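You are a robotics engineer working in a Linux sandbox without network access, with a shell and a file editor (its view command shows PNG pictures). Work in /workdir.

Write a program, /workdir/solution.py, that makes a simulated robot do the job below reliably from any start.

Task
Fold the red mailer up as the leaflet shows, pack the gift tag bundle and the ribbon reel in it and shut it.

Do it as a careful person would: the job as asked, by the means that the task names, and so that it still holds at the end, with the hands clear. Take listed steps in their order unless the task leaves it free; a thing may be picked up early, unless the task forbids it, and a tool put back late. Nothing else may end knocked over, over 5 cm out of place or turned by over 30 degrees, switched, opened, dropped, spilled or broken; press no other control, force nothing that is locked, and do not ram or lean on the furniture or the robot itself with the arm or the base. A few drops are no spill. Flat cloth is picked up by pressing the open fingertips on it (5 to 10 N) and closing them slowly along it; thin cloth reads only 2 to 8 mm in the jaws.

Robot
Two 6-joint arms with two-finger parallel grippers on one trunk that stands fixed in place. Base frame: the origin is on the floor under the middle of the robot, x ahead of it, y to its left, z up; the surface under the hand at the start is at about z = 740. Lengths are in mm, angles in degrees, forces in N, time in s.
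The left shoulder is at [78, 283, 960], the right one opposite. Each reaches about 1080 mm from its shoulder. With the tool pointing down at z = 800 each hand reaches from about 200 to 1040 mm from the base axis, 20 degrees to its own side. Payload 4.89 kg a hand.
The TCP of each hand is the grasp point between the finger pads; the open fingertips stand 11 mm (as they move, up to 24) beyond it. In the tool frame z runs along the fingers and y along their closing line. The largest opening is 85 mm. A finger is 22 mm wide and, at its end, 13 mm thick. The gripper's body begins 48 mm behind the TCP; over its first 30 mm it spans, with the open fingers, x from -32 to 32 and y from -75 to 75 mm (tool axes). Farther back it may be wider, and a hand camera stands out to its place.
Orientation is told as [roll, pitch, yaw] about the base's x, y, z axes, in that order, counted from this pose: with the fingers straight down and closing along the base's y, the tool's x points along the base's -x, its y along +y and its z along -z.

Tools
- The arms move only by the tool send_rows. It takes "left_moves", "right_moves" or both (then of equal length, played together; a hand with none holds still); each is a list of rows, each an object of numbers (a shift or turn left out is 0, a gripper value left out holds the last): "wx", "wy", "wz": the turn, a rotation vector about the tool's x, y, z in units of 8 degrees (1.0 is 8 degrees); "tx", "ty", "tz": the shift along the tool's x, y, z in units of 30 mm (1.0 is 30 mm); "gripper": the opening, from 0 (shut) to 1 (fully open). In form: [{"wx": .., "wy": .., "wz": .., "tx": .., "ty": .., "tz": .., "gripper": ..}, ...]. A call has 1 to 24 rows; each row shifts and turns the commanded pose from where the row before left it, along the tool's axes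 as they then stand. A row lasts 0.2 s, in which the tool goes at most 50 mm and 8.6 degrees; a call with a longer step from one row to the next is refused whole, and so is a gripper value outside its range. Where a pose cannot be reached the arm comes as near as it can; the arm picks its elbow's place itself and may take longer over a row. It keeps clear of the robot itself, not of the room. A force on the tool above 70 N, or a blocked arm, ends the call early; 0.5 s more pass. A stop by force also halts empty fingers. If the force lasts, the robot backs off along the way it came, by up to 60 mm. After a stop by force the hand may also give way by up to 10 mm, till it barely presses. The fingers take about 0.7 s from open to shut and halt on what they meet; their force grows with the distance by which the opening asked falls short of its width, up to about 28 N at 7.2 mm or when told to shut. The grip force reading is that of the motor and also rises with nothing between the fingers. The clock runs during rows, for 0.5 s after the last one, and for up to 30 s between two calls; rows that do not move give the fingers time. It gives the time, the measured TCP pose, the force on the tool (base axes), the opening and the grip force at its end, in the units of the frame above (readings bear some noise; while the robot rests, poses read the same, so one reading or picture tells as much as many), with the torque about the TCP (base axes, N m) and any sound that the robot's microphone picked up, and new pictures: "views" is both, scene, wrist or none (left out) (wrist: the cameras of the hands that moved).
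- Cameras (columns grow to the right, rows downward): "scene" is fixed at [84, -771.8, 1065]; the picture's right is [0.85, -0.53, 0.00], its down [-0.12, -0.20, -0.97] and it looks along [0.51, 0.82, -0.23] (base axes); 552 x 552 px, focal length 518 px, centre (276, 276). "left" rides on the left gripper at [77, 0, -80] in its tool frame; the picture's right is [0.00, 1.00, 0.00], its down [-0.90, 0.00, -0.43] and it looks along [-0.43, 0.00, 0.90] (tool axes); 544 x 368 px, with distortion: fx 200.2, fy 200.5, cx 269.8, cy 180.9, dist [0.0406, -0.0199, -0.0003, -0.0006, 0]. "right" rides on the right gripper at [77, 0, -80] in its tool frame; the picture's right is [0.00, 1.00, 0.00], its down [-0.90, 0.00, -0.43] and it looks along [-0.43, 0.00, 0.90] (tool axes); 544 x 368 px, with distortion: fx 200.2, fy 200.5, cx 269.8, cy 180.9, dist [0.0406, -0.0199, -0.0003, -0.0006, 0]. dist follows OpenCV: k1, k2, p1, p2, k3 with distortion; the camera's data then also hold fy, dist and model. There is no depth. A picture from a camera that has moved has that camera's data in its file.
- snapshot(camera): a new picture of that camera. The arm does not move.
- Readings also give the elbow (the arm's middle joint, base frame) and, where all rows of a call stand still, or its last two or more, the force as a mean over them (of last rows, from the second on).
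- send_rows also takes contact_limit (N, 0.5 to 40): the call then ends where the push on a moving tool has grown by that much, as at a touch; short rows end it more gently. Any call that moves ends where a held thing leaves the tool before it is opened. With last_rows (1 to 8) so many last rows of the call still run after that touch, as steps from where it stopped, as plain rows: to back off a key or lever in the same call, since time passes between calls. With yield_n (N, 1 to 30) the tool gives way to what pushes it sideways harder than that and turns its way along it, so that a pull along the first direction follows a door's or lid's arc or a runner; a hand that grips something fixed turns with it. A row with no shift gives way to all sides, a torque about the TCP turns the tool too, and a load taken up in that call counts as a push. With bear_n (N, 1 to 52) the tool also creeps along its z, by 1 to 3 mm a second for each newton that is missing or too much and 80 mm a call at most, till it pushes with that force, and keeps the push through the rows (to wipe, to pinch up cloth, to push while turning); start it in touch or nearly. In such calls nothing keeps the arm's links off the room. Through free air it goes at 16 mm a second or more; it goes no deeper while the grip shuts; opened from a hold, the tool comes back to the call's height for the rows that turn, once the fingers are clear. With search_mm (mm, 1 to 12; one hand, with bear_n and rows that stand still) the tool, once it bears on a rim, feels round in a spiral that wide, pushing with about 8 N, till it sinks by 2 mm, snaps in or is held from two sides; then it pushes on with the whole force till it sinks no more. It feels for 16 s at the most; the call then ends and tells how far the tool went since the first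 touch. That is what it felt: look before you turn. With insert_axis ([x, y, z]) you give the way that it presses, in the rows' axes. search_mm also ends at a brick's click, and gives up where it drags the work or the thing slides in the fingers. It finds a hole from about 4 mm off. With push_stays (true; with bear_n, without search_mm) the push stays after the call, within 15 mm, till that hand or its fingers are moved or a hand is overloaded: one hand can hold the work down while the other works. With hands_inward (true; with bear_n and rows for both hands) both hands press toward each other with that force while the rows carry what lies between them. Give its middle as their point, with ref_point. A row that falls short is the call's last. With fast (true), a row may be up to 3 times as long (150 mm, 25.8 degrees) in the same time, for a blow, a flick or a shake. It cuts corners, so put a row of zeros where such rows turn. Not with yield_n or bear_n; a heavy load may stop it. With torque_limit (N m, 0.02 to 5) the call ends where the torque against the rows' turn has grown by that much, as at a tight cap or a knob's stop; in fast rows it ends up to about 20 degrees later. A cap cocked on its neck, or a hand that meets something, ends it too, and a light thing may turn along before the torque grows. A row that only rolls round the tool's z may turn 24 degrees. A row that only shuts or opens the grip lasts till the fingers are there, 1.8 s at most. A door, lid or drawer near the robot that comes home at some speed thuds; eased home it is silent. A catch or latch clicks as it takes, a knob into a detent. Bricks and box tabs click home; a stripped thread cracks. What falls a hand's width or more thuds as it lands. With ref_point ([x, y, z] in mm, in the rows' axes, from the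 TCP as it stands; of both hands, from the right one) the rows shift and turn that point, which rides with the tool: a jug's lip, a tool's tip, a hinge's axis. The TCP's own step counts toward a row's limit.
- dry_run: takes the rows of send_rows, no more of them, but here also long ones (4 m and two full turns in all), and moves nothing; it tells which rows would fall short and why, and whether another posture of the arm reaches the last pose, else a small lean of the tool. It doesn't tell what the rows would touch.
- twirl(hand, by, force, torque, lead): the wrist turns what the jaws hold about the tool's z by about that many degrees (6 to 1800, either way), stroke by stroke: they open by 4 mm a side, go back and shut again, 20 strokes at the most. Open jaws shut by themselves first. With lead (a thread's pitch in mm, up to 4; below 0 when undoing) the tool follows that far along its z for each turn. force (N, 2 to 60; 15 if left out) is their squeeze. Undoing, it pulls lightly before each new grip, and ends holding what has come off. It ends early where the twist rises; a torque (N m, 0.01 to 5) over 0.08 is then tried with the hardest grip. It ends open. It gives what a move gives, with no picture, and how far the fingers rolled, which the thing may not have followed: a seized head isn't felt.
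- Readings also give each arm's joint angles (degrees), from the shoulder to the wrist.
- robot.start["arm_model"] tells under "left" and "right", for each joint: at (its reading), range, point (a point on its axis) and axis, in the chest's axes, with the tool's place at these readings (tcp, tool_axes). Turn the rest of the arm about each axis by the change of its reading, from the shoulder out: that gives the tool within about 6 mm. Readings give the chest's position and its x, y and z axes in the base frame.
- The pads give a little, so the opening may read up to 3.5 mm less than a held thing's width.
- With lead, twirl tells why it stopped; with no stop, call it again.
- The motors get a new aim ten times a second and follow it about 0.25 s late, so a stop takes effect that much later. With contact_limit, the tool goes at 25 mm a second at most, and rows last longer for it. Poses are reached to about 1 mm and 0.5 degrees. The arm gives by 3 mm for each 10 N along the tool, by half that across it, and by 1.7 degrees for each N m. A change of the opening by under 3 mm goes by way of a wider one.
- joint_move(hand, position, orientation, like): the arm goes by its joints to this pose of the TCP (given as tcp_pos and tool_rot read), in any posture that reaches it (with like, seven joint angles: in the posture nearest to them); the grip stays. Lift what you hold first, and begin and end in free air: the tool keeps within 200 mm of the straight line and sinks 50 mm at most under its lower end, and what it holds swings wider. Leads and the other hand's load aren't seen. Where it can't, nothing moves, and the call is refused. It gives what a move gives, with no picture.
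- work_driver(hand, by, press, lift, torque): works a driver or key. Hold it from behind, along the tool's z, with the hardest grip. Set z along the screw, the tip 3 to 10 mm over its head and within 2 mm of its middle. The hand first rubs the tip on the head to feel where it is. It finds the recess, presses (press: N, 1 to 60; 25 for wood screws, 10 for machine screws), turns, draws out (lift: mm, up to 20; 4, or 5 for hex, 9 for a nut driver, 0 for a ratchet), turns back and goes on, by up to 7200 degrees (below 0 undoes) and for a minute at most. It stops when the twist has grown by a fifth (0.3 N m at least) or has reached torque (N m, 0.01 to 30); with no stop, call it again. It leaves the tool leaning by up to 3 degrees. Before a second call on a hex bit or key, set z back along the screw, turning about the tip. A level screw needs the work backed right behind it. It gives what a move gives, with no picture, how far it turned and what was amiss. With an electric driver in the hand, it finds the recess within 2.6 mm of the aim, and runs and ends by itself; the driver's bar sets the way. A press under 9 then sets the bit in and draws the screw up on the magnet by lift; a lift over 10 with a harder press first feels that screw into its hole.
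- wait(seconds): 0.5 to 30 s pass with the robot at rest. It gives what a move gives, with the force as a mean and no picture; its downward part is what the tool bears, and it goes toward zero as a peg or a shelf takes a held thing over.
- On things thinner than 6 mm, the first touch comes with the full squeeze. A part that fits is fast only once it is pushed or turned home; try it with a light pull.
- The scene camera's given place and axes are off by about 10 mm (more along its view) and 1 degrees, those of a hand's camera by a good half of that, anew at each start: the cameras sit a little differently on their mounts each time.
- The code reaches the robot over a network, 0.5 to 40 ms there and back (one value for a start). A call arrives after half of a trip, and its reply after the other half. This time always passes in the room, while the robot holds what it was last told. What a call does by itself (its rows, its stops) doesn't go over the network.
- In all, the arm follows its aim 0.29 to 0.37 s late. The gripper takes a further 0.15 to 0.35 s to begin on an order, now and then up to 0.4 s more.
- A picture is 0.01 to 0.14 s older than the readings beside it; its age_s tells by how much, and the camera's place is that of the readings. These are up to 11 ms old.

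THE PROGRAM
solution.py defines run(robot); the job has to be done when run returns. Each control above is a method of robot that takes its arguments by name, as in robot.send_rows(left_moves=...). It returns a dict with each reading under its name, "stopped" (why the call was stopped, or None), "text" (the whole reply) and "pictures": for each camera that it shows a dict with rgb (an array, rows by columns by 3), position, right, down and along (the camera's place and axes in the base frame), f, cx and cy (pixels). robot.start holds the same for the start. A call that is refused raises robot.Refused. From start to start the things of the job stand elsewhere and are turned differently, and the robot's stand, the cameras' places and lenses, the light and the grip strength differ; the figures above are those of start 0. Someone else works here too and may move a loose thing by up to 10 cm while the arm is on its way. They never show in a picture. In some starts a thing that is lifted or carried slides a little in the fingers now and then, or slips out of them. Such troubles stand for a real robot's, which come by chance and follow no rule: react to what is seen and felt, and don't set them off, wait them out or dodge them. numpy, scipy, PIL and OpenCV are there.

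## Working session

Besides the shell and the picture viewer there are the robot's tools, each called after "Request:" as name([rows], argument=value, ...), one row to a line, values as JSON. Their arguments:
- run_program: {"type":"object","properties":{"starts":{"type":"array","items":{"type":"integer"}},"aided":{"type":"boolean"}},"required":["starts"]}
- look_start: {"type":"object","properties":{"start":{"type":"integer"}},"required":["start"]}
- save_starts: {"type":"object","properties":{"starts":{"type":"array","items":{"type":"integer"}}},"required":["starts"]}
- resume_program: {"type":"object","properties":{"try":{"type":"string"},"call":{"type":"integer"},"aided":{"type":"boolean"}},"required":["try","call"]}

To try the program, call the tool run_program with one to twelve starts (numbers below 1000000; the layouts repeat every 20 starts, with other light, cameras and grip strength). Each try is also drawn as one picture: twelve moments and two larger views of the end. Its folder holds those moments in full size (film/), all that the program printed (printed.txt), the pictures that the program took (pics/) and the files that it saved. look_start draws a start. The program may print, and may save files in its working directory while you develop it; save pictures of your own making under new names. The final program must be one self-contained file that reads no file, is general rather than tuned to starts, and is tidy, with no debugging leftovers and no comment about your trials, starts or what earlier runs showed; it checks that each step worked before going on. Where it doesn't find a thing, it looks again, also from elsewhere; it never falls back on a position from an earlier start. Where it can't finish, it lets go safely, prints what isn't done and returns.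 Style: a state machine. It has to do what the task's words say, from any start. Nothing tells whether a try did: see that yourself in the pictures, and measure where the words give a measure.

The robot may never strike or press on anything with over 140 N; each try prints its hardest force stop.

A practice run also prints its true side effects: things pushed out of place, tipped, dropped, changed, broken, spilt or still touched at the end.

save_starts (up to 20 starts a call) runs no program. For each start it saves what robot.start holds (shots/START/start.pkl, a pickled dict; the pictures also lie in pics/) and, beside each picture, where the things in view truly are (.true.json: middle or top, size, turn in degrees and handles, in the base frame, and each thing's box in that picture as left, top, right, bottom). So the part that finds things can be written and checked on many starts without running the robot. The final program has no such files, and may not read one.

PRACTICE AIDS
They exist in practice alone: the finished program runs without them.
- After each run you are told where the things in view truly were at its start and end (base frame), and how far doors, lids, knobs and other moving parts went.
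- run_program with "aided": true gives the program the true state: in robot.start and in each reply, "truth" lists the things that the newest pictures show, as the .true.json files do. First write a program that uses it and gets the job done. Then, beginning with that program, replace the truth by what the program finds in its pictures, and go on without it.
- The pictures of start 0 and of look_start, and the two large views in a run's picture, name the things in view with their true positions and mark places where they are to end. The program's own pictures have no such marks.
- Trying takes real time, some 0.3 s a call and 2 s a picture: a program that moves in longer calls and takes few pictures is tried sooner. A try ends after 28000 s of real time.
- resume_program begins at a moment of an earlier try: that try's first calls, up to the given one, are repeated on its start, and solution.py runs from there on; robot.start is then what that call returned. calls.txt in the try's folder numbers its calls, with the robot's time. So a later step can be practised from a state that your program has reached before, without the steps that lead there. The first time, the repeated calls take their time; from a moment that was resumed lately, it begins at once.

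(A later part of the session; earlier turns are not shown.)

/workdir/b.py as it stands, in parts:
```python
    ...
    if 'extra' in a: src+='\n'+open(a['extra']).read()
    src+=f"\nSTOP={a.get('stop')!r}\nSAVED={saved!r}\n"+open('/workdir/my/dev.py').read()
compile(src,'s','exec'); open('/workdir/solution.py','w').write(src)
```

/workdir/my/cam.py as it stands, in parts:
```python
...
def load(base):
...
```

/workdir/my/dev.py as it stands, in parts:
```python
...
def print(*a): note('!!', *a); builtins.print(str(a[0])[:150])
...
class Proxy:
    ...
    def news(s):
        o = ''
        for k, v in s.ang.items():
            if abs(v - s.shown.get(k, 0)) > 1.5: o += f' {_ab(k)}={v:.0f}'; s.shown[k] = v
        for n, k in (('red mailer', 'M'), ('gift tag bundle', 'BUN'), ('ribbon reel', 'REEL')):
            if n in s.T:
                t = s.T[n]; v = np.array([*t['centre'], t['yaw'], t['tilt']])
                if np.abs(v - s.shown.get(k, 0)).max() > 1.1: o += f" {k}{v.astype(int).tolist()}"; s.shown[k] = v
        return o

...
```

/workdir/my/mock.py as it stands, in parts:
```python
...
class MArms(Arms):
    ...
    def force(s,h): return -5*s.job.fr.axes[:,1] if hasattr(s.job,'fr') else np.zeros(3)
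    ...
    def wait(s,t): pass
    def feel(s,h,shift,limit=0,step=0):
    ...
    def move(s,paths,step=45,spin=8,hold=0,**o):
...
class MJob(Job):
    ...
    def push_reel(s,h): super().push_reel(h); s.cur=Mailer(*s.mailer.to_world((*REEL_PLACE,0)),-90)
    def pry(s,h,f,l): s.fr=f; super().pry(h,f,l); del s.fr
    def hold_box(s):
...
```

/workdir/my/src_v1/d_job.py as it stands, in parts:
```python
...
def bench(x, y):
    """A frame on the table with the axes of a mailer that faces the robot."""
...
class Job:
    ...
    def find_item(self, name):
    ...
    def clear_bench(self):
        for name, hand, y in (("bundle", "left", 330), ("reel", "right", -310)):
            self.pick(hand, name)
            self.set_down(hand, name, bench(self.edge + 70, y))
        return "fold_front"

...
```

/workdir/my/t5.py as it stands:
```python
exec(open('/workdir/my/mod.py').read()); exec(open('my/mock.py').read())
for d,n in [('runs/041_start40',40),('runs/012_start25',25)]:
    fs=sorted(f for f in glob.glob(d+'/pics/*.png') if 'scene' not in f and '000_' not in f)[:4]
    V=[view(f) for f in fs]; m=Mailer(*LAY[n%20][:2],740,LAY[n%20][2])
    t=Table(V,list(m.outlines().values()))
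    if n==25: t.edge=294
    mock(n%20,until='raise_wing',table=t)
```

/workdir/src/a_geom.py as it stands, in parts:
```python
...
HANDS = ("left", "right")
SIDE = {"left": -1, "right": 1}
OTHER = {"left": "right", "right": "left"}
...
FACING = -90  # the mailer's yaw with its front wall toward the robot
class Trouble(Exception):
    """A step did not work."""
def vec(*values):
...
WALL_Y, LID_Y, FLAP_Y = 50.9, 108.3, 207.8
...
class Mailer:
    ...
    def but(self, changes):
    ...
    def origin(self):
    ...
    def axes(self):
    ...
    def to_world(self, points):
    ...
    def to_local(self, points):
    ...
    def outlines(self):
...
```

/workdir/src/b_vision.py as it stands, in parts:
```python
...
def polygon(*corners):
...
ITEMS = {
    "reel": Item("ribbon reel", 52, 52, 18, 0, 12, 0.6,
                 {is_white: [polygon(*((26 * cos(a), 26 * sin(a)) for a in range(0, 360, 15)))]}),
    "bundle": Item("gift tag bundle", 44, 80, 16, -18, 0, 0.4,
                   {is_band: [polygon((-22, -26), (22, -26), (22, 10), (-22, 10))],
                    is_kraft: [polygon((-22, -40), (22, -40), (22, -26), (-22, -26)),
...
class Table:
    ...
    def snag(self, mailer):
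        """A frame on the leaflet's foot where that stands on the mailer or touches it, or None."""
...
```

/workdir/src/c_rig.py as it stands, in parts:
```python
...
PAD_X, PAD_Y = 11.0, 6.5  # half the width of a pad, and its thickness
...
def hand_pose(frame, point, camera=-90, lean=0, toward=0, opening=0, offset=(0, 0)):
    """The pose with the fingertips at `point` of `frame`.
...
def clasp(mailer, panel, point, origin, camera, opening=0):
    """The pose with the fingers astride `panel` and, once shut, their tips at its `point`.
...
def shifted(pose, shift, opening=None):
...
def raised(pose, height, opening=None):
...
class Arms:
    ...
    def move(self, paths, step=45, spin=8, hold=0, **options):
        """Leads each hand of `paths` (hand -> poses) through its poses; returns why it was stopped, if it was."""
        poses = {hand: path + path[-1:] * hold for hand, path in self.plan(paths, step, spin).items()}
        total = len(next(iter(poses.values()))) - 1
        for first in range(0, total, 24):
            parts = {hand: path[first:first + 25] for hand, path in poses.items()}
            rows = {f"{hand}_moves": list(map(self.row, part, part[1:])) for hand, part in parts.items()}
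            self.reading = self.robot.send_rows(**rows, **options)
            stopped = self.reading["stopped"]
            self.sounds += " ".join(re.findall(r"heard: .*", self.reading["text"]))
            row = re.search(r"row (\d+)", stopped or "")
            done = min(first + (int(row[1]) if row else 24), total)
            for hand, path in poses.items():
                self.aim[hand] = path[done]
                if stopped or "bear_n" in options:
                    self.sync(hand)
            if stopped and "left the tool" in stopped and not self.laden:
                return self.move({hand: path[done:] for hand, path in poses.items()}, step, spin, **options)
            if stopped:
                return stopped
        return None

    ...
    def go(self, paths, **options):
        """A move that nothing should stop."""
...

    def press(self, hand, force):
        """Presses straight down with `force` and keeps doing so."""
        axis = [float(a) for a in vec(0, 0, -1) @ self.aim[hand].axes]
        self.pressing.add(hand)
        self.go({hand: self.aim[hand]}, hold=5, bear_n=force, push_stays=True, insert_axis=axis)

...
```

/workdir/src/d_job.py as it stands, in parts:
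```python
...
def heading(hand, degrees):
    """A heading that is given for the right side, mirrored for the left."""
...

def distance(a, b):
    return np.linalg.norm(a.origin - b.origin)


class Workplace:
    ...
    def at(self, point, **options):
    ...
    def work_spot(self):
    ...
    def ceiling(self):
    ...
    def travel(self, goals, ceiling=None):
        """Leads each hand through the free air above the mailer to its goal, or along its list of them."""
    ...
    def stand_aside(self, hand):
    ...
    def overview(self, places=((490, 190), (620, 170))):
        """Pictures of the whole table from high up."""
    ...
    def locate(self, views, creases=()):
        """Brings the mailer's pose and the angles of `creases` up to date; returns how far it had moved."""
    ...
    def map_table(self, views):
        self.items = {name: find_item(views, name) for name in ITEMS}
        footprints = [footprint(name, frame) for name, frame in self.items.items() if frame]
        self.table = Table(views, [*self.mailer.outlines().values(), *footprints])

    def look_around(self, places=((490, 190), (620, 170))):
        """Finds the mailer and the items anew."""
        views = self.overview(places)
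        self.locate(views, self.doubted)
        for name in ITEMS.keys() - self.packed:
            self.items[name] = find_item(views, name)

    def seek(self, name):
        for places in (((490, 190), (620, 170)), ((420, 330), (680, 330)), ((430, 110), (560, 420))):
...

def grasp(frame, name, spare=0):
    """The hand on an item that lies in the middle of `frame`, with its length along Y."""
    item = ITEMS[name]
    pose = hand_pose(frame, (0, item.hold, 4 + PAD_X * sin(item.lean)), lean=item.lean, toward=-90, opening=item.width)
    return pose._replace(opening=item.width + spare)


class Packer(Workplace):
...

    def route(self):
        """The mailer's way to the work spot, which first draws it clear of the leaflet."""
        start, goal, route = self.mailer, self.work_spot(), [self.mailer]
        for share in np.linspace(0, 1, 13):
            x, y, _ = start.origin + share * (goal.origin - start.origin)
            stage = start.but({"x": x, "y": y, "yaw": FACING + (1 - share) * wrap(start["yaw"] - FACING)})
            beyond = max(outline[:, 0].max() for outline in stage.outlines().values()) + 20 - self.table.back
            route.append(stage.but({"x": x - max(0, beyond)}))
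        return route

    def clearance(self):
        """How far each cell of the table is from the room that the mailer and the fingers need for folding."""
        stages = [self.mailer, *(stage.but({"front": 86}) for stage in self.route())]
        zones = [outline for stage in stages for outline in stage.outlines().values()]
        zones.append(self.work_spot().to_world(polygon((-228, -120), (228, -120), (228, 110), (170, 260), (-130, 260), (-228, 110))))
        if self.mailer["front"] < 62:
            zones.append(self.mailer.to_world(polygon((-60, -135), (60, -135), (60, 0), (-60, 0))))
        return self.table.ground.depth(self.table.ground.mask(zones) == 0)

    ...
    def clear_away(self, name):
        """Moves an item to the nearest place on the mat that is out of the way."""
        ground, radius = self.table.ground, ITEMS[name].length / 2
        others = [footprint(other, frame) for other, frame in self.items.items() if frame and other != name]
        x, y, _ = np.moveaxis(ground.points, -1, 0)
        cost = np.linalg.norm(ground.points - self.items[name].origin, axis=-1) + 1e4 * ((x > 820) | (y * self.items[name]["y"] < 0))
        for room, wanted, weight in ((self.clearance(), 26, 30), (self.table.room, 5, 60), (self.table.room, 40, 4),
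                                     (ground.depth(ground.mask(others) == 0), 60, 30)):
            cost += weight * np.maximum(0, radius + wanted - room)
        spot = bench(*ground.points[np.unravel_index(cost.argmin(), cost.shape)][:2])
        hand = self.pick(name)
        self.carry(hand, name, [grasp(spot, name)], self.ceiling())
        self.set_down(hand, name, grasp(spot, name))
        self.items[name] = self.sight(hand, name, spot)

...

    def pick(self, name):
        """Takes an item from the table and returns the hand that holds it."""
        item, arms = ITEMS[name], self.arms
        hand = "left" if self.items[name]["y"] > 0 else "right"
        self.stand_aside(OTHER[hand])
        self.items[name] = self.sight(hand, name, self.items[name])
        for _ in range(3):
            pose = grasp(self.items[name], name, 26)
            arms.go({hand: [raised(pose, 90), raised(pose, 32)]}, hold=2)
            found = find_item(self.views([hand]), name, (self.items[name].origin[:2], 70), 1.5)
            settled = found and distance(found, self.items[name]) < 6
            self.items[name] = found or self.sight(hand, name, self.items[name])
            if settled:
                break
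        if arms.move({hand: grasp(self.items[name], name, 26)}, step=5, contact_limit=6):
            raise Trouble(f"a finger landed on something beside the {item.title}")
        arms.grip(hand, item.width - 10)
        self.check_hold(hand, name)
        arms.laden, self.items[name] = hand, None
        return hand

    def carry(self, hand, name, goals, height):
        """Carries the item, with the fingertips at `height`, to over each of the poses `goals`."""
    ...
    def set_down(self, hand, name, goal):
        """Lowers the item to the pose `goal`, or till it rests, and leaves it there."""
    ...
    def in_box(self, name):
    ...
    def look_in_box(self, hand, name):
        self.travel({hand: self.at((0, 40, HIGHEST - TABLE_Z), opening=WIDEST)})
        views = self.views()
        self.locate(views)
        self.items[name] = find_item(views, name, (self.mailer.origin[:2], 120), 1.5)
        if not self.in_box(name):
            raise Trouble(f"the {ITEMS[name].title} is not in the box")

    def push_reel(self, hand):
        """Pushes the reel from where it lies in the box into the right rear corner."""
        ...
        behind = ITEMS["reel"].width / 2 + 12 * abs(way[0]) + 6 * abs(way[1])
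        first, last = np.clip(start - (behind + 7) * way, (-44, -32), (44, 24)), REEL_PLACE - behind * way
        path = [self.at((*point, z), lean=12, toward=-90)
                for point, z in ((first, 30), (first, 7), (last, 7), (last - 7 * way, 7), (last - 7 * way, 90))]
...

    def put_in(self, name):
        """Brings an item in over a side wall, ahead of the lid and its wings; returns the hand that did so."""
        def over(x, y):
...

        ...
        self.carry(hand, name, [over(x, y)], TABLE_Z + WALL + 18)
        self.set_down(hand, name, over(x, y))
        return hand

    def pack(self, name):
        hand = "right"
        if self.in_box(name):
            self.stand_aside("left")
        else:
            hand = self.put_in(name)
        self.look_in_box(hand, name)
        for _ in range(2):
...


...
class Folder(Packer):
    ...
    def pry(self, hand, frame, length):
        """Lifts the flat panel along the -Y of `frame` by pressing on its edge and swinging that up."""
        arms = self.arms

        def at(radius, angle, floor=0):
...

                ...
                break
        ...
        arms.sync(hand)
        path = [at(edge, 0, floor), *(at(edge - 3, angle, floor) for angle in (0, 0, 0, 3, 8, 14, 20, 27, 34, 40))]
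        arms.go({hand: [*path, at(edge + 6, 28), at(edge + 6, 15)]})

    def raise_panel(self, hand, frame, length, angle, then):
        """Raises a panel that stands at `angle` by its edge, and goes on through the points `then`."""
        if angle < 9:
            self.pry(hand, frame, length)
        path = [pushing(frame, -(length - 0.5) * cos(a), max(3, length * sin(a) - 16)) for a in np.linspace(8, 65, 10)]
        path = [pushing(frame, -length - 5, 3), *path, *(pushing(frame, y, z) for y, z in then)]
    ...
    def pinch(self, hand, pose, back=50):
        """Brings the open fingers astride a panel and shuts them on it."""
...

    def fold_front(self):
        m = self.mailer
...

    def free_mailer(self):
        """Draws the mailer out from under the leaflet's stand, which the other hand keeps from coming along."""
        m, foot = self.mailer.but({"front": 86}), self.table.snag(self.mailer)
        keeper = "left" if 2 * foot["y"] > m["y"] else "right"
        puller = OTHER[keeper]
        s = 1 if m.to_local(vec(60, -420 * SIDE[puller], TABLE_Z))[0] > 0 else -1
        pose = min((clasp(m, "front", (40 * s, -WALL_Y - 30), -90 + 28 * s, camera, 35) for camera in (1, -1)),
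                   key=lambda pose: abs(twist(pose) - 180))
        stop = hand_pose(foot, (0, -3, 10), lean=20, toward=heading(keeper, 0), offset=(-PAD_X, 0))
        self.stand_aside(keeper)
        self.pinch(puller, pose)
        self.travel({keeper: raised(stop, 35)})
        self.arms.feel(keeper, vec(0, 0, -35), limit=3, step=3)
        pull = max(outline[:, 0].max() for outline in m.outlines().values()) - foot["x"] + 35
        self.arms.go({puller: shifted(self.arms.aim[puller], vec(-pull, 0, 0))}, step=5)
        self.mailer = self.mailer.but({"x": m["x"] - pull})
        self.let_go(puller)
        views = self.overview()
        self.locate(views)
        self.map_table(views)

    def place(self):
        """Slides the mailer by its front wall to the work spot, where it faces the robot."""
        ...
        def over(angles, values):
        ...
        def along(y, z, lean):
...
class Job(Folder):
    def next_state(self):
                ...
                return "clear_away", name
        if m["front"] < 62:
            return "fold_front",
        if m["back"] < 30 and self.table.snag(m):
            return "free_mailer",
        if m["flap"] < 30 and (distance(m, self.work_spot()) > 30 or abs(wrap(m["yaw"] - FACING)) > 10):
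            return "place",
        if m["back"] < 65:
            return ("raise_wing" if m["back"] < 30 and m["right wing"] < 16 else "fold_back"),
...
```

```bash
cd /workdir; python3 - <<'E'
s=open('src/d_job.py').read()
def rep(a,b,n=1):
    global s
    assert s.count(a)==n,(a,s.count(a)); s=s.replace(a,b)
a=s.index("    def free_mailer(self):"); b=s.index("    def place(self):")
s=s[:a]+s[b:]
rep('''    def fold_front(self):''','''    def free_mailer(self):
        """Drags the mailer out from under the leaflet's stand, which the other hand keeps from coming along."""
        arms, foot = self.arms, self.table.snag(self.mailer)
        keeper = "left" if 2 * foot["y"] > self.mailer["y"] else "right"
        puller, way = OTHER[keeper], heading(OTHER[keeper], 0)
        stop = hand_pose(foot, (0, -4, 10), lean=20, toward=heading(keeper, 0), offset=(-PAD_X, 0))
        self.travel({keeper: raised(stop, 35),
                     puller: hand_pose(bench(*self.mailer.origin[:2]), (0, 0, 6), way, 15, way, offset=(PAD_X, 0))})
        self.locate(self.views())
        arms.feel(keeper, vec(0, 0, -35), limit=3, step=3)
        freed = self.freed()
        arms.press(puller, 40)
        arms.press(puller, 40, freed.origin - self.mailer.origin)
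        self.mailer = freed
        views = self.overview()
        self.locate(views)
        self.map_table(views)

    def fold_front(self):''')
rep('''    def route(self):
        """The mailer's way to the work spot, which first draws it clear of the leaflet."""
        start, goal, route = self.mailer, self.work_spot(), [self.mailer]
''','''    def freed(self):
        """The mailer once it has been drawn out from under the leaflet, if it lies there."""
        foot = self.table.snag(self.mailer)
        if not foot:
            return self.mailer
        depth = max(foot.to_local(outline)[:, 1].max() for outline in self.mailer.outlines().values())
        x, y, _ = self.mailer.origin - (depth + 30) * foot.axes[:, 1]
        return self.mailer.but({"x": x, "y": y})

    def route(self):
        """The mailer's way to the work spot, which keeps it clear of the leaflet."""
        start, goal = self.freed(), self.work_spot()
        route = [start]
''')
rep('''        stages = [self.mailer, *(stage''','''        stages = [self.mailer, self.freed(), *(stage''')
rep('''zones.append(self.mailer.to_world(polygon((-60, -135)''','''zones.append(self.freed().to_world(polygon((-60, -135)''')
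rep('''        if m["front"] < 62:
            return "fold_front",
        if m["back"] < 30 and self.table.snag(m):
            return "free_mailer",
''','''        if m["back"] < 30 and self.table.snag(m):
            return "free_mailer",
        if m["front"] < 62:
            return "fold_front",
''')
rep('''            self.items[name] = find_item(views, name)

''','''            self.items[name] = find_item(views, name) or self.items[name]

''')
rep('''        self.items = {name: find_item(views, name) for name in ITEMS}
''','''        self.items = {name: find_item(views, name) or self.items[name] for name in ITEMS}
''')
# reel approach
rep('''def distance(a, b):''','''def reach(hand, points):
    """How far places on the table are from the axis of a hand's arm."""
    return np.linalg.norm(points[..., :2] - (60, -420 * SIDE[hand]), axis=-1)


def distance(a, b):''')
rep('''        hand = self.pick(name)
        self.carry(hand, name, [grasp(spot, name)], self.ceiling())''','''        hand = self.pick(name)
        self.carry(hand, name, [grasp(spot, name)], self.ceiling())''')
rep('''        cost = np.linalg.norm(ground.points - self.items[name].origin, axis=-1) + 1e4 * ((x > 820) | (y * self.items[name]["y"] < 0))
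''','''        hand = nearer_hand(self.items[name])
        barred = (x > 820) | (y * SIDE[hand] > 0) | (reach(hand, ground.points) < 375)
        cost = np.linalg.norm(ground.points - self.items[name].origin, axis=-1) + 1e4 * barred
''')
rep('''        hand = self.pick(name)
        self.carry(hand, name, [grasp(spot''','''        self.pick(hand, name)
        self.carry(hand, name, [grasp(spot''')
rep('''    def pick(self, name):
        """Takes an item from the table and returns the hand that holds it."""
        item, arms = ITEMS[name], self.arms
        hand = "left" if self.items[name]["y"] > 0 else "right"
''','''    def around(self, hand, name):
        """The open hand around an item. Close to the arm's foot, it leans sideways rather than toward that."""
        frame = self.items[name]
        if ITEMS[name].lean and reach(hand, frame.origin) < 375:
            frame = frame.but({"yaw": FACING - 125 * SIDE[hand]})
        return grasp(frame, name, 26)

    def pick(self, hand, name):
        """Takes an item from the table."""
        item, arms = ITEMS[name], self.arms
''')
rep("pose = grasp(self.items[name], name, 26)","pose = self.around(hand, name)")
rep("arms.move({hand: grasp(self.items[name], name, 26)}, step=5","arms.move({hand: self.around(hand, name)}, step=5")
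rep('''        arms.laden, self.items[name] = hand, None
        return hand
''','''        arms.laden, self.items[name] = hand, None
''')
rep('''def grasp(frame, name, spare=0):''','''def nearer_hand(frame):
    return "left" if frame["y"] > 0 else "right"


def grasp(frame, name, spare=0):''')
rep('''    def put_in(self, name):
        """Brings an item in over a side wall, ahead of the lid and its wings; returns the hand that did so."""''','''    def put_in(self, hand, name):
        """Brings an item in over a side wall, ahead of the lid and its wings."""''')
rep('''        hand = self.pick(name)
        x, y =''','''        self.pick(hand, name)
        x, y =''')
rep('''        self.set_down(hand, name, over(x, y))
        return hand
''','''        self.set_down(hand, name, over(x, y))
''')
rep('''        hand = "right"
        if self.in_box(name):
            self.stand_aside("left")
        else:
            hand = self.put_in(name)
''','''        hand = nearer_hand(self.items[name])
        if self.in_box(name):
            self.stand_aside(OTHER[hand])
        else:
            self.put_in(hand, name)
''')
rep("self.items[name] = find_item(views, name, (self.mailer.origin[:2], 120), 1.5)","self.items[name] = find_item([views[HANDS.index(hand)]], name, (self.mailer.origin[:2], 120), 1.5)")
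rep("np.clip(start - (behind + 7) * way, (-44, -32), (44, 24))","np.clip(start - (behind + 5) * way, (-42, -32), (44, 24))")
rep("path = [self.at((*point, z), lean=12, toward=-90)","path = [self.at((*point, z), lean=15, toward=-55)")
# pry check
rep('''        path = [at(edge, 0, floor), *(at(edge - 3, angle, floor) for angle in (0, 0, 0, 3, 8, 14, 20, 27, 34, 40))]
        arms.go({hand: [*path, at(edge + 6, 28), at(edge + 6, 15)]})
''','''        path = [at(edge, 0, floor), *(at(edge - 3, angle, floor) for angle in (0, 0, 0, 3, 8, 14, 20, 27, 34, 40))]
        arms.go({hand: path}, hold=1)
        held = np.linalg.norm(arms.force(hand)) > 1.5
        arms.go({hand: [at(edge + 6, 28), at(edge + 6, 15)]})
        return held
''')
rep('''        """Lifts the flat panel along the -Y of `frame` by pressing on its edge and swinging that up."""''','''        """Lifts the flat panel along the -Y of `frame` by pressing on its edge and swinging that up; tells if it came."""''')
rep('''        if angle < 9:
            self.pry(hand, frame, length)
''','''        if angle < 9 and not any(self.pry(hand, frame, length) for _ in range(3)):
            raise Trouble("the card's edge keeps slipping off the fingers")
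''')
open('src/d_job.py','w').write(s)
s=open('src/c_rig.py').read()
rep('''    def press(self, hand, force):
        """Presses straight down with `force` and keeps doing so."""''','''    def press(self, hand, force, shift=(0, 0, 0)):
        """Presses straight down with `force`, slides by `shift`, and goes on pressing."""''')
rep("self.go({hand: self.aim[hand]}, hold=5, bear_n=force,","self.go({hand: shifted(self.aim[hand], shift)}, step=5, hold=5, bear_n=force,")
rep('''            stopped = self.reading["stopped"]
''','''            stopped = self.reading["stopped"] or "".join(re.findall(r".*out of reach.*", self.reading["text"]))
''')
open('src/c_rig.py','w').write(s)
E
sed -i 's/def pick(s,name): s.arms.o=\(.*\)return super().pick(name)/def pick(s,h,name): s.arms.o=\1return super().pick(h,name)/; s/s.fr=f; super().pry(h,f,l); del s.fr/s.fr=f; super().pry(h,f,l); del s.fr; return True/' my/mock.py; timeout 500 python3 my/t5.py; ./b.py stop=raise_wing from=042_start60:25
```

```text
0 (680, 227, -99)  bundle>[464, 368] | free_mailer/free_mailer:lleaf=-22pad free_mailer/overview:lleaf=1pad
5 (514, -97, -88)  bundle>[532, 300] | free_mailer/free_mailer:rleaf=-9pad free_mailer/overview:rleaf=14pad
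resume 042_start60 ('fold_front', 25)
```

Request:
resume_program(try="042_start60", call=25, aided=true)

```text
start 60: the program ran to its end; ended at 246 s after 106 calls; force stops 0; side effects: none; picture: runs/044_start60/film.png
truly, at the start (base frame, mm): red mailer middle [680.0, 227.0, 742.0], turned -99.0 degrees; gift tag bundle middle [520.0, 401.0, 748.0], turned 109.0 degrees; red mailer inside top [684.0, 227.0, 743.0], turned -99.0 degrees; ribbon reel middle [642.0, -355.0, 749.0], turned 62.0 degrees; red mailer left front ear middle [618.0, 338.0, 742.0], turned to -0.0 degrees (shut 90.0, open 0.0); red mailer left outer wall middle [697.0, 335.0, 742.0], turned to -0.0 degrees (shut 90.0, open 0.0); red mailer left wall top middle [701.0, 366.0, 742.0], turned to -0.0 degrees (shut 90.0, open 0.0); red mailer left inner wall middle [706.0, 396.0, 742.0], turned to -0.0 degrees (shut 90.0, open 0.0); red mailer front wall middle [602.0, 239.0, 741.0], turned to 0.0 degrees (shut 90.0, open 0.0); red mailer right inner wall middle [654.0, 59.0, 742.0], turned to -0.0 degrees (shut 90.0, open 0.0); red mailer left back ear middle [772.0, 315.0, 743.0], turned to 0.0 degrees (shut 90.0, open 0.0); red mailer right wall top middle [659.0, 89.0, 742.0], turned to -0.0 degrees (shut 90.0, open 0.0); red mailer right front ear middle [588.0, 140.0, 741.0], turned to 0.1 degrees (shut 90.0, open 0.0); red mailer right outer wall middle [663.0, 119.0, 742.0], turned to -0.0 degrees (shut 90.0, open 0.0); red mailer back wall middle [759.0, 215.0, 742.0], turned to 0.1 degrees (shut 90.0, open 0.0); red mailer right back ear middle [742.0, 116.0, 742.0], turned to -0.0 degrees (shut 90.0, open 0.0)
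truly, at the end (base frame, mm): red mailer middle [660.0, 234.0, 741.0], turned -98.0 degrees; gift tag bundle middle [487.0, 437.0, 748.0], turned -180.0 degrees; red mailer inside top [664.0, 233.0, 742.0], turned -98.0 degrees; ribbon reel middle [642.0, -355.0, 749.0], turned 62.0 degrees; red mailer left front ear middle [597.0, 345.0, 742.0], turned to 0.0 degrees (shut 90.0, open 0.0); red mailer left inner wall middle [684.0, 403.0, 742.0], turned to -0.0 degrees (shut 90.0, open 0.0); red mailer left wall top middle [680.0, 373.0, 742.0], turned to -0.0 degrees (shut 90.0, open 0.0); red mailer left outer wall middle [675.0, 342.0, 741.0], turned to 0.1 degrees (shut 90.0, open 0.0); red mailer front wall middle [581.0, 245.0, 741.0], turned to 0.4 degrees (shut 90.0, open 0.0); red mailer left back ear middle [751.0, 322.0, 742.0], turned to 0.0 degrees (shut 90.0, open 0.0); village card middle [660.0, -590.0, 796.0], turned -90.0 degrees; frame lid middle [545.0, -590.0, 753.0], turned -90.0 degrees; snow card middle [708.0, -590.0, 796.0], turned -90.0 degrees; red mailer right front ear middle [568.0, 146.0, 741.0], turned to 0.4 degrees (shut 90.0, open 0.0); red mailer back wall middle [739.0, 222.0, 742.0], turned to 0.7 degrees (shut 90.0, open 0.0); mountain card middle [756.0, -590.0, 796.0], turned -90.0 degrees
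truly, parts that move: red mailer left front ear turns from 90 (shut) to 0 (open) degrees: -0 at the start, -0 to -0 on the way, 0 at the end; red mailer left outer wall turns from 90 (shut) to 0 (open) degrees: -0 at the start, -0 to 0.1 on the way, 0.1 at the end; red mailer left wall top turns from 90 (shut) to 0 (open) degrees: -0 at the start, -0 to -0 on the way, -0 at the end; red mailer left inner wall turns from 90 (shut) to 0 (open) degrees: -0 at the start, -0 to -0 on the way, -0 at the end; red mailer front wall turns from 90 (shut) to 0 (open) degrees: 0 at the start, 0 to 0.4 on the way, 0.4 at the end; red mailer right inner wall turns from 90 (shut) to 0 (open) degrees: -0 at the start, -0 to -0 on the way, -0 at the end; red mailer left back ear turns from 90 (shut) to 0 (open) degrees: 0 at the start, 0 to 0 on the way, 0 at the end; red mailer right wall top turns from 90 (shut) to 0 (open) degrees: -0 at the start, -0 to -0 on the way, -0 at the end
Not done: free_mailer and the steps after it.
```

```bash
cd /workdir; ./L 044 38 80 | grep -vE 'find|overview' | cut -c1-150; ls runs/044_start60/film | tr '\n' ' '
```

```text
#39 74s travel<free_mailer L(1,225,44.3)o0 R(-8,0,8.6)o0
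   locate #41 moved 1.3 share 1.00 err(0.6,0.8,0.2) 
#42 78s feel<free_mailer L(-0,226,10.2)o0 F(0.8,0.8,-0.7)
#43 80s press<free_mailer R(-7,0,3.4)o0 F(5.4,-5.5,24.2)
#44 84s press<free_mailer R(-8,-33,3.6)o0 F(0.1,20.7,39.4) flap=-2 M[673, 229, 741, -99, 0]
#45 86s ease_off<travel R(-6,-40,4.3)o0 F(-1.6,2.7,5.5)
   locate #51 moved 46.6 share 1.00 err(1.0,0.1,0.4) 
   table 446.0 [[864.0, -148.0], [921.0, 264.0]] err(1.0,0.1,0.4)  {'left': array([ 2.8,  5.5, 10.1,  0. ,  0. ,  0.2]), 'right': array([ 0.4, -1.3, -
== free_mailer at call 51
#52 100s travel<free_mailer L(1,225,44.7)o0 R(-10,-2,9.9)o0
   locate #54 moved 1.2 share 1.00 err(0.5,0.9,0.2) 
#55 104s feel<free_mailer L(1,225,10.8)o0
#56 106s press<free_mailer R(-10,-2,3.5)o0 F(5.2,-5.1,23.0)
#57 110s press<free_mailer R(-11,-32,3.7)o0 F(0.6,20.7,39.8) M[668, 231, 741, -98, 0]
#58 111s ease_off<travel R(-8,-40,4.4)o0 F(-1.8,2.0,5.2)
   locate #64 moved 44.9 share 1.00 err(0.9,0.2,-0.4) 
   table 446.0 [[861.0, -144.0], [915.0, 264.0]] err(0.9,0.2,-0.4)  {'left': array([ 2.8,  5.5, 10.1,  0. ,  0. ,  0.2]), 'right': array([ 0.4, -1.3, 
== clear_away bundle at call 64
#65 124s travel<stand_aside R(574,-64,181.1)o85
#66 127s travel<sight L(-161,-138,109.4)o85
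#68 130s pick<clear_away L(-159,-207,42.1)o70
#70 133s pick<clear_away L(-159,-207,10.0)o70
#71 134s grip<pick L(-158,-207,4.2)o44 BUN[503, 417, 748, 179, 0]
#72 136s travel<carry L(-174,-220,36.7)o44 BUN[493, 433, 780, 179, 0]
#73 139s set_down<clear_away L(-172,-220,4.0)o44 STOP BUN[493, 432, 748, 180, 0]
#74 141s set_down<clear_away L(-172,-220,5.2)o50
#75 142s set_down<clear_away L(-171,-220,84.1)o50
#76 144s travel<sight L(-180,-154,109.9)o85
== free_mailer at call 77
#78 149s travel<free_mailer L(4,226,46.6)o0 R(-10,-1,8.8)o0
   locate #80 moved 1.1 share 1.00 err(0.7,1.0,-0.5) 
00_0s.png 01_22s.png 02_36s.png 03_54s.png 04_74s.png 05_93s.png 06_106s.png 07_133s.png 08_159s.png 09_191s.png 10_214s.png 11_246s.png 
```

```bash
cd /workdir; python3 - <<'E'
s=open('src/d_job.py').read()
a=s.index("    def free_mailer(self):"); b=s.index("    def fold_front(self):")
s=s[:a]+'''    def free_mailer(self):
        """Drags the mailer away from the leaflet that stands on it, pins it, and pushes the leaflet back to its place."""
        arms, foot = self.arms, self.table.snag(self.mailer)
        pusher = "left" if 2 * foot["y"] > self.mailer["y"] else "right"
        holder, way = OTHER[pusher], heading(OTHER[pusher], 0)
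        freed = self.freed()
        ahead = distance(freed, self.mailer) + 10

        def at_foot(y, z):
            return hand_pose(foot, (0, y, z), lean=20, toward=heading(pusher, 0), offset=(-PAD_X, 0))

        self.travel({pusher: at_foot(-ahead, 40),
                     holder: hand_pose(bench(*self.mailer.origin[:2]), (0, 0, 6), way, 15, way, offset=(PAD_X, 0))})
        arms.press(holder, 30)
        arms.press(holder, 30, freed.origin - self.mailer.origin)
        self.mailer = freed
        arms.press(holder, 48)
        arms.go({pusher: at_foot(-ahead, 11)}, step=10)
        for y in np.linspace(-ahead, 3, 9)[1:]:
            arms.go({pusher: at_foot(y, 11)}, step=3, hold=2)
        arms.go({pusher: at_foot(-25, 40)})
        views = self.overview()
        self.locate(views)
        self.map_table(views)

'''+s[b:]
open('src/d_job.py','w').write(s)
s=open('my/dev.py').read()
s=s.replace("('ribbon reel', 'REEL')):","('ribbon reel', 'REEL'), ('mailer leaflet', 'LEAF')):")
open('my/dev.py','w').write(s)
E
./b.py stop=place
```

```text
(no output)
```

Request:
run_program(starts=[60,65], aided=true)

```text
start 60: the program ran to its end; ended at 320 s after 165 calls; force stops 2, the hardest at 70 N; side effects: none; picture: runs/045_start60/film.png
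truly, at the start (base frame, mm): red mailer middle [680.0, 227.0, 742.0], turned -99.0 degrees; gift tag bundle middle [520.0, 401.0, 748.0], turned 109.0 degrees; red mailer inside top [684.0, 227.0, 743.0], turned -99.0 degrees; ribbon reel middle [642.0, -355.0, 749.0], turned 62.0 degrees; red mailer left front ear middle [618.0, 338.0, 742.0], turned to -0.0 degrees (shut 90.0, open 0.0); red mailer left outer wall middle [697.0, 335.0, 742.0], turned to -0.0 degrees (shut 90.0, open 0.0); red mailer left wall top middle [701.0, 366.0, 742.0], turned to -0.0 degrees (shut 90.0, open 0.0); red mailer left inner wall middle [706.0, 396.0, 742.0], turned to -0.0 degrees (shut 90.0, open 0.0); red mailer front wall middle [602.0, 239.0, 741.0], turned to 0.0 degrees (shut 90.0, open 0.0); red mailer right inner wall middle [654.0, 59.0, 742.0], turned to -0.0 degrees (shut 90.0, open 0.0); red mailer left back ear middle [772.0, 315.0, 743.0], turned to 0.0 degrees (shut 90.0, open 0.0); red mailer right wall top middle [659.0, 89.0, 742.0], turned to -0.0 degrees (shut 90.0, open 0.0); red mailer right front ear middle [588.0, 140.0, 741.0], turned to 0.1 degrees (shut 90.0, open 0.0); red mailer right outer wall middle [663.0, 119.0, 742.0], turned to -0.0 degrees (shut 90.0, open 0.0); red mailer back wall middle [759.0, 215.0, 742.0], turned to 0.1 degrees (shut 90.0, open 0.0); red mailer right back ear middle [742.0, 116.0, 742.0], turned to -0.0 degrees (shut 90.0, open 0.0)
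truly, at the end (base frame, mm): red mailer middle [613.0, 242.0, 741.0], turned -92.0 degrees; gift tag bundle middle [741.0, 423.0, 748.0], turned 180.0 degrees; red mailer inside top [617.0, 242.0, 742.0], turned -92.0 degrees; ribbon reel middle [642.0, -355.0, 749.0], turned 62.0 degrees; red mailer left lid wing middle [775.0, 330.0, 743.0], turned to -0.0 degrees (shut 90.0, open 0.0); red mailer left back ear middle [694.0, 340.0, 742.0], turned to 0.1 degrees (shut 90.0, open 0.0); red mailer left inner wall middle [619.0, 413.0, 741.0], turned to 0.0 degrees (shut 90.0, open 0.0); red mailer left wall top middle [618.0, 382.0, 741.0], turned to -0.0 degrees (shut 90.0, open 0.0); red mailer lid middle [770.0, 237.0, 743.0], turned to -0.1 degrees (shut 90.0, open 0.0); red mailer left outer wall middle [617.0, 352.0, 741.0], turned to 0.0 degrees (shut 90.0, open 0.0); red mailer tuck flap middle [846.0, 234.0, 744.0], turned to -2.7 degrees (shut 90.0, open 0.0); red mailer back wall middle [692.0, 239.0, 742.0], turned to 1.2 degrees (shut 90.0, open 0.0); village card middle [660.0, -590.0, 796.0], turned -90.0 degrees; frame lid middle [545.0, -590.0, 753.0], turned -90.0 degrees; red mailer left front ear middle [538.0, 346.0, 742.0], turned to 0.0 degrees (shut 90.0, open 0.0); snow card middle [708.0, -590.0, 796.0], turned -90.0 degrees
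truly, parts that move: red mailer left front ear turns from 90 (shut) to 0 (open) degrees: -0 at the start, -0 to -0 on the way, 0 at the end; red mailer left outer wall turns from 90 (shut) to 0 (open) degrees: -0 at the start, -0 to 0.2 on the way, 0 at the end; red mailer left wall top turns from 90 (shut) to 0 (open) degrees: -0 at the start, -0 to -0 on the way, -0 at the end; red mailer left inner wall turns from 90 (shut) to 0 (open) degrees: -0 at the start, -0 to -0 on the way, 0 at the end; red mailer front wall turns from 90 (shut) to 0 (open) degrees: 0 at the start, 0 to 0.9 on the way, 0.8 at the end; red mailer right inner wall turns from 90 (shut) to 0 (open) degrees: -0 at the start, -0 to -0 on the way, -0 at the end; red mailer left back ear turns from 90 (shut) to 0 (open) degrees: 0 at the start, 0 to 0.1 on the way, 0.1 at the end; red mailer right wall top turns from 90 (shut) to 0 (open) degrees: -0 at the start, -0 to -0 on the way, -0 at the end
free_mailer: the arm was stopped: stopped in row 5 (left hand): the force on the tool passed its limit at 70 N (the readings are from after the stop);
free_mailer: the arm was stopped: stopped in row 4 (right hand): the force on the tool passed its limit at 70 N (the readings are from after the stop)
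Not done: free_mailer and the steps after it.

start 65: the program ran to its end; ended at 283 s after 153 calls; force stops 5, the hardest at 76 N; side effects: none; picture: runs/045_start65/film.png
truly, at the start (base frame, mm): red mailer middle [516.0, -96.0, 741.0], turned -88.0 degrees; gift tag bundle middle [454.0, 215.0, 748.0], turned -24.0 degrees; red mailer inside top [520.0, -96.0, 742.0], turned -88.0 degrees; ribbon reel middle [391.0, -355.0, 749.0], turned 78.0 degrees; red mailer left lid wing middle [671.0, 4.0, 742.0], turned to -0.0 degrees (shut 90.0, open 0.0); red mailer left back ear middle [590.0, 7.0, 742.0], turned to -0.0 degrees (shut 90.0, open 0.0); red mailer left inner wall middle [509.0, 74.0, 741.0], turned to 0.3 degrees (shut 90.0, open 0.0); red mailer left wall top middle [510.0, 44.0, 741.0], turned to 0.2 degrees (shut 90.0, open 0.0); red mailer left outer wall middle [511.0, 13.0, 742.0], turned to -0.7 degrees (shut 90.0, open 0.0); red mailer lid middle [674.0, -90.0, 742.0], turned to 0.7 degrees (shut 90.0, open 0.0); red mailer back wall middle [595.0, -93.0, 741.0], turned to -0.1 degrees (shut 90.0, open 0.0); red mailer tuck flap middle [749.0, -87.0, 744.0], turned to 1.9 degrees (shut 90.0, open 0.0); red mailer left front ear middle [434.0, 1.0, 742.0], turned to -0.0 degrees (shut 90.0, open 0.0); mailer leaflet middle [849.0, -128.0, 873.0], turned -82.0 degrees; red mailer right inner wall middle [523.0, -267.0, 741.0], turned to 0.0 degrees (shut 90.0, open 0.0); red mailer right lid wing middle [679.0, -183.0, 741.0], turned to -0.0 degrees (shut 90.0, open 0.0)
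truly, at the end (base frame, mm): red mailer middle [492.0, -137.0, 741.0], turned -77.0 degrees; gift tag bundle middle [453.0, 296.0, 748.0], turned -1.0 degrees; red mailer inside top [496.0, -136.0, 742.0], turned -77.0 degrees; ribbon reel middle [436.0, -388.0, 749.0], turned -156.0 degrees; red mailer left lid wing middle [627.0, -10.0, 742.0], turned to -0.0 degrees (shut 90.0, open 0.0); red mailer right wall top middle [524.0, -273.0, 741.0], turned to 0.0 degrees (shut 90.0, open 0.0); red mailer right outer wall middle [517.0, -243.0, 741.0], turned to 0.0 degrees (shut 90.0, open 0.0); red mailer left back ear middle [546.0, -21.0, 741.0], turned to 0.3 degrees (shut 90.0, open 0.0); red mailer right front ear middle [439.0, -252.0, 742.0], turned to 0.8 degrees (shut 90.0, open 0.0); red mailer right inner wall middle [530.0, -303.0, 741.0], turned to 0.0 degrees (shut 90.0, open 0.0); red mailer lid middle [646.0, -101.0, 742.0], turned to 1.2 degrees (shut 90.0, open 0.0); red mailer back wall middle [570.0, -119.0, 741.0], turned to 0.2 degrees (shut 90.0, open 0.0); red mailer right back ear middle [591.0, -217.0, 741.0], turned to 0.3 degrees (shut 90.0, open 0.0); red mailer left outer wall middle [468.0, -30.0, 741.0], turned to 0.0 degrees (shut 90.0, open 0.0); red mailer left wall top middle [461.0, 0.0, 741.0], turned to 0.1 degrees (shut 90.0, open 0.0); red mailer front wall middle [415.0, -154.0, 741.0], turned to 0.5 degrees (shut 90.0, open 0.0)
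truly, parts that move: red mailer left lid wing turns from 90 (shut) to 0 (open) degrees: -0 at the start, -0 to -0 on the way, -0 at the end; red mailer left back ear turns from 90 (shut) to 0 (open) degrees: -0 at the start, -0 to 0.3 on the way, 0.3 at the end; red mailer left inner wall turns from 90 (shut) to 0 (open) degrees: 0.3 at the start, 0.2 to 0.3 on the way, 0.2 at the end; red mailer left wall top turns from 90 (shut) to 0 (open) degrees: 0.2 at the start, 0.1 to 0.2 on the way, 0.1 at the end; red mailer left outer wall turns from 90 (shut) to 0 (open) degrees: -0.7 at the start, -0.7 to 0.4 on the way, 0 at the end; red mailer lid turns from 90 (shut) to 0 (open) degrees: 0.7 at the start, 0.4 to 1.5 on the way, 1.2 at the end; red mailer back wall turns from 90 (shut) to 0 (open) degrees: -0.1 at the start, -0.1 to 0.7 on the way, 0.2 at the end; red mailer tuck flap turns from 90 (shut) to 0 (open) degrees: 1.9 at the start, -0.2 to 3.9 on the way, 3.2 at the end
free_mailer: the arm was stopped: stopped in row 8 (left hand): the force on the tool passed its limit at 70 N (the readings are from after the stop);
free_mailer: the arm was stopped: stopped in row 5 (left hand): the force on the tool passed its limit at 70 N (the readings are from after the stop);
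free_mailer: the arm was stopped: stopped in row 4 (left hand): the force on the tool passed its limit at 70 N (the readings are from after the stop);
free_mailer: the arm was stopped: stopped in row 2 (left hand): the force on the tool passed its limit at 70 N (the readings are from after the stop);
free_mailer: the arm was stopped: stopped in row 3 (right hand): the force on the tool passed its limit at 76 N (the readings are from after the stop)
Not done: free_mailer and the steps after it.
```

```bash
cd /workdir; ./L 045_start60 26 47 | grep -vE 'find|overview' | cut -c1-150; ./L 045_start65 26 38 | grep -vE 'find|overview' | cut -c1-150
```

```text
#26 48s travel<free_mailer L(0,170,40.4)o0 R(-10,-2,9.2)o0
#27 50s press<free_mailer R(-10,-2,3.6)o0 F(4.8,-4.4,18.7)
#28 54s press<free_mailer R(-9,-10,3.6)o0 F(1.3,12.6,29.6) flap=-2 M[648, 233, 741, -97, 0]
#29 56s press<free_mailer R(-9,-10,3.5)o0 F(4.2,9.0,44.2)
#30 58s free_mailer L(9,203,11.0)o0
#31 60s free_mailer L(10,211,10.6)o0
#32 61s free_mailer L(9,219,10.9)o0
#33 63s free_mailer L(10,227,10.7)o0
#34 65s free_mailer L(11,229,10.3)o0 F(-0.8,-18.7,5.0)
#35 66s free_mailer L(11,229,10.4)o0 F(-1.2,-36.7,6.3) M[650, 234, 741, -97, 0]
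#36 68s free_mailer L(12,230,10.9)o0 F(-1.2,-45.6,10.1) M[654, 233, 741, -97, 0]
#37 70s free_mailer L(12,230,11.8)o0 F(-0.7,-49.8,12.4) M[660, 232, 741, -97, 0]
#38 71s free_mailer L(12,230,12.8)o0 F(-0.7,-49.9,17.6) STOP:stopped in row 5 (left hand): the force on the tool passed its limit at 70 N (the reading
!! free_mailer: the arm was stopped: stopped in row 5 (left hand): the force on the tool passed its limit at 70 N (the readings are from after the sto
== recover at call 38
#39 73s ease_off<withdraw R(-7,-21,28.7)o0
#40 76s withdraw<recover L(-7,231,247.9)o0
#41 79s withdraw<recover R(10,-21,244.3)o0 LEAF[987, 57, 873, -96, 0]
   locate #47 moved 39.4 share 1.00 err(1.1,0.1,-0.3) 
#26 44s travel<free_mailer L(8,-13,10.2)o0 R(5,135,39.5)o0 flap=0 M[534, -98, 741, -87, 0]
#27 46s press<free_mailer L(7,-13,3.7)o0 F(-3.0,-3.7,20.2)
#28 48s press<free_mailer L(8,-23,4.3)o0 F(-2.4,-1.5,9.1) STOP:stopped in row 8 (left hand): the force on the tool passed its limit at 70 N (the readi
!! free_mailer: the arm was stopped: stopped in row 8 (left hand): the force on the tool passed its limit at 70 N (the readings are from after the sto
== recover at call 28
#29 49s ease_off<withdraw L(6,-24,18.3)o0
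#30 52s withdraw<recover L(-12,-24,245.0)o0 M[523, -103, 741, -85, 0] LEAF[838, -125, 873, -81, 0]
#31 54s withdraw<recover R(26,147,245.3)o0
   locate #37 moved 17.2 share 1.00 err(0.4,4.2,0.1) 
#38 68s travel<inspect L(-113,105,130.1)o85 R(122,-12,130.9)o85 M[526, -109, 741, -84, 0]
   locate #40 moved 3.5 share 0.99 err(-0.6,1.7,1.0) 
== clear_away reel at call 40
```

```bash
cd /workdir; cat > my/x.py <<'E'
def free_mailer(self):
    arms = self.arms
    m, foot = self.mailer.but({"front": 86}), self.table.snag(self.mailer)
    keeper, puller, s = "left", "right", 1
    pose = clasp(m, "front", (10 * s, -WALL_Y - 10), -90 + 20 * s, 1, 35)
    stop = hand_pose(foot, (0, -3, 11), lean=20, toward=heading(keeper, 0), offset=(-PAD_X, 0))
    self.stand_aside(keeper)
    self.pinch(puller, pose)
    self.travel({keeper: [raised(stop, 35), stop]})
    back = -foot.axes[:, 1]
    for i in range(16):
        arms.move({puller: shifted(arms.aim[puller], 3 * back)}, hold=3)
        if abs(arms.force(puller) @ back) > 50: break
    arms.wait(3); arms.wait(10)
    for i in range(3):
        for x in (15, -15):
            arms.move({puller: shifted(arms.aim[puller], x * foot.axes[:, 0])}, step=5, hold=2)
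    for z in (10, 10, -20):
        arms.move({puller: raised(arms.aim[puller], z)}, step=5, hold=2)
    arms.wait(2)
    self.views()
    raise Halt
Job.free_mailer = free_mailer
E
python3 - <<'E'
import pickle,zlib
S=pickle.load(open('/workdir/runs/042_start60/states.pkl','rb')); print([s[:2] for s in S][:5])
E
./b.py extra=my/x.py from=042_start60:42
```

```text
[('survey', 0), ('clear_away bundle', 12), ('fold_front', 25), ('free_mailer', 42), ('free_mailer', 60)]
resume 042_start60 ('free_mailer', 42)
```

Request:
resume_program(try="042_start60", call=42, aided=true)

```text
start 60: the program ran to its end; ended at 163 s after 37 calls; force stops 0; side effects: gift mailer front is still touched; gm leaflet is still touched; picture: runs/046_start60/film.png
truly, at the start (base frame, mm): red mailer middle [680.0, 227.0, 742.0], turned -99.0 degrees; gift tag bundle middle [520.0, 401.0, 748.0], turned 109.0 degrees; red mailer inside top [684.0, 227.0, 743.0], turned -99.0 degrees; ribbon reel middle [642.0, -355.0, 749.0], turned 62.0 degrees; red mailer left front ear middle [618.0, 338.0, 742.0], turned to -0.0 degrees (shut 90.0, open 0.0); red mailer left outer wall middle [697.0, 335.0, 742.0], turned to -0.0 degrees (shut 90.0, open 0.0); red mailer left wall top middle [701.0, 366.0, 742.0], turned to -0.0 degrees (shut 90.0, open 0.0); red mailer left inner wall middle [706.0, 396.0, 742.0], turned to -0.0 degrees (shut 90.0, open 0.0); red mailer front wall middle [602.0, 239.0, 741.0], turned to 0.0 degrees (shut 90.0, open 0.0); red mailer right inner wall middle [654.0, 59.0, 742.0], turned to -0.0 degrees (shut 90.0, open 0.0); red mailer left back ear middle [772.0, 315.0, 743.0], turned to 0.0 degrees (shut 90.0, open 0.0); red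 mailer right wall top middle [659.0, 89.0, 742.0], turned to -0.0 degrees (shut 90.0, open 0.0); red mailer right front ear middle [588.0, 140.0, 741.0], turned to 0.1 degrees (shut 90.0, open 0.0); red mailer right outer wall middle [663.0, 119.0, 742.0], turned to -0.0 degrees (shut 90.0, open 0.0); red mailer back wall middle [759.0, 215.0, 742.0], turned to 0.1 degrees (shut 90.0, open 0.0); red mailer right back ear middle [742.0, 116.0, 742.0], turned to -0.0 degrees (shut 90.0, open 0.0)
truly, at the end (base frame, mm): red mailer middle [657.0, 229.0, 745.0], turned -99.0 degrees; gift tag bundle middle [503.0, 416.0, 748.0], turned -180.0 degrees; red mailer inside top [661.0, 228.0, 746.0], turned -99.0 degrees; ribbon reel middle [642.0, -355.0, 749.0], turned 62.0 degrees; red mailer front wall middle [599.0, 238.0, 772.0], turned to 72.3 degrees (shut 90.0, open 0.0); red mailer tuck flap middle [887.0, 192.0, 744.0], turned to -1.7 degrees (shut 90.0, open 0.0); red mailer right front ear middle [583.0, 139.0, 771.0], turned to -0.4 degrees (shut 90.0, open 0.0); red mailer lid middle [813.0, 204.0, 745.0], turned to 0.0 degrees (shut 90.0, open 0.0); red mailer right outer wall middle [640.0, 121.0, 745.0], turned to 0.1 degrees (shut 90.0, open 0.0); red mailer left lid wing middle [829.0, 296.0, 745.0], turned to -0.0 degrees (shut 90.0, open 0.0); red mailer left front ear middle [615.0, 338.0, 771.0], turned to -0.4 degrees (shut 90.0, open 0.0); red mailer right lid wing middle [799.0, 111.0, 745.0], turned to -0.0 degrees (shut 90.0, open 0.0); red mailer back wall middle [736.0, 216.0, 745.0], turned to 0.1 degrees (shut 90.0, open 0.0); red mailer left outer wall middle [675.0, 337.0, 745.0], turned to -0.0 degrees (shut 90.0, open 0.0); red mailer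 right back ear middle [718.0, 117.0, 745.0], turned to 0.1 degrees (shut 90.0, open 0.0); red mailer right inner wall middle [630.0, 61.0, 745.0], turned to -0.0 degrees (shut 90.0, open 0.0)
truly, parts that move: red mailer left front ear turns from 90 (shut) to 0 (open) degrees: -0 at the start, -11.5 to -0 on the way, -0.4 at the end; red mailer left outer wall turns from 90 (shut) to 0 (open) degrees: -0 at the start, -0 to -0 on the way, -0 at the end; red mailer left wall top turns from 90 (shut) to 0 (open) degrees: -0 at the start, -0 to -0 on the way, -0 at the end; red mailer left inner wall turns from 90 (shut) to 0 (open) degrees: -0 at the start, -0 to -0 on the way, -0 at the end; red mailer front wall turns from 90 (shut) to 0 (open) degrees: 0 at the start, -0.1 to 143.4 on the way, 72.3 at the end; red mailer right inner wall turns from 90 (shut) to 0 (open) degrees: -0 at the start, -0 to -0 on the way, -0 at the end; red mailer left back ear turns from 90 (shut) to 0 (open) degrees: 0 at the start, 0 to 0 on the way, -0 at the end; red mailer right wall top turns from 90 (shut) to 0 (open) degrees: -0 at the start, -0 to -0 on the way, -0 at the end
```

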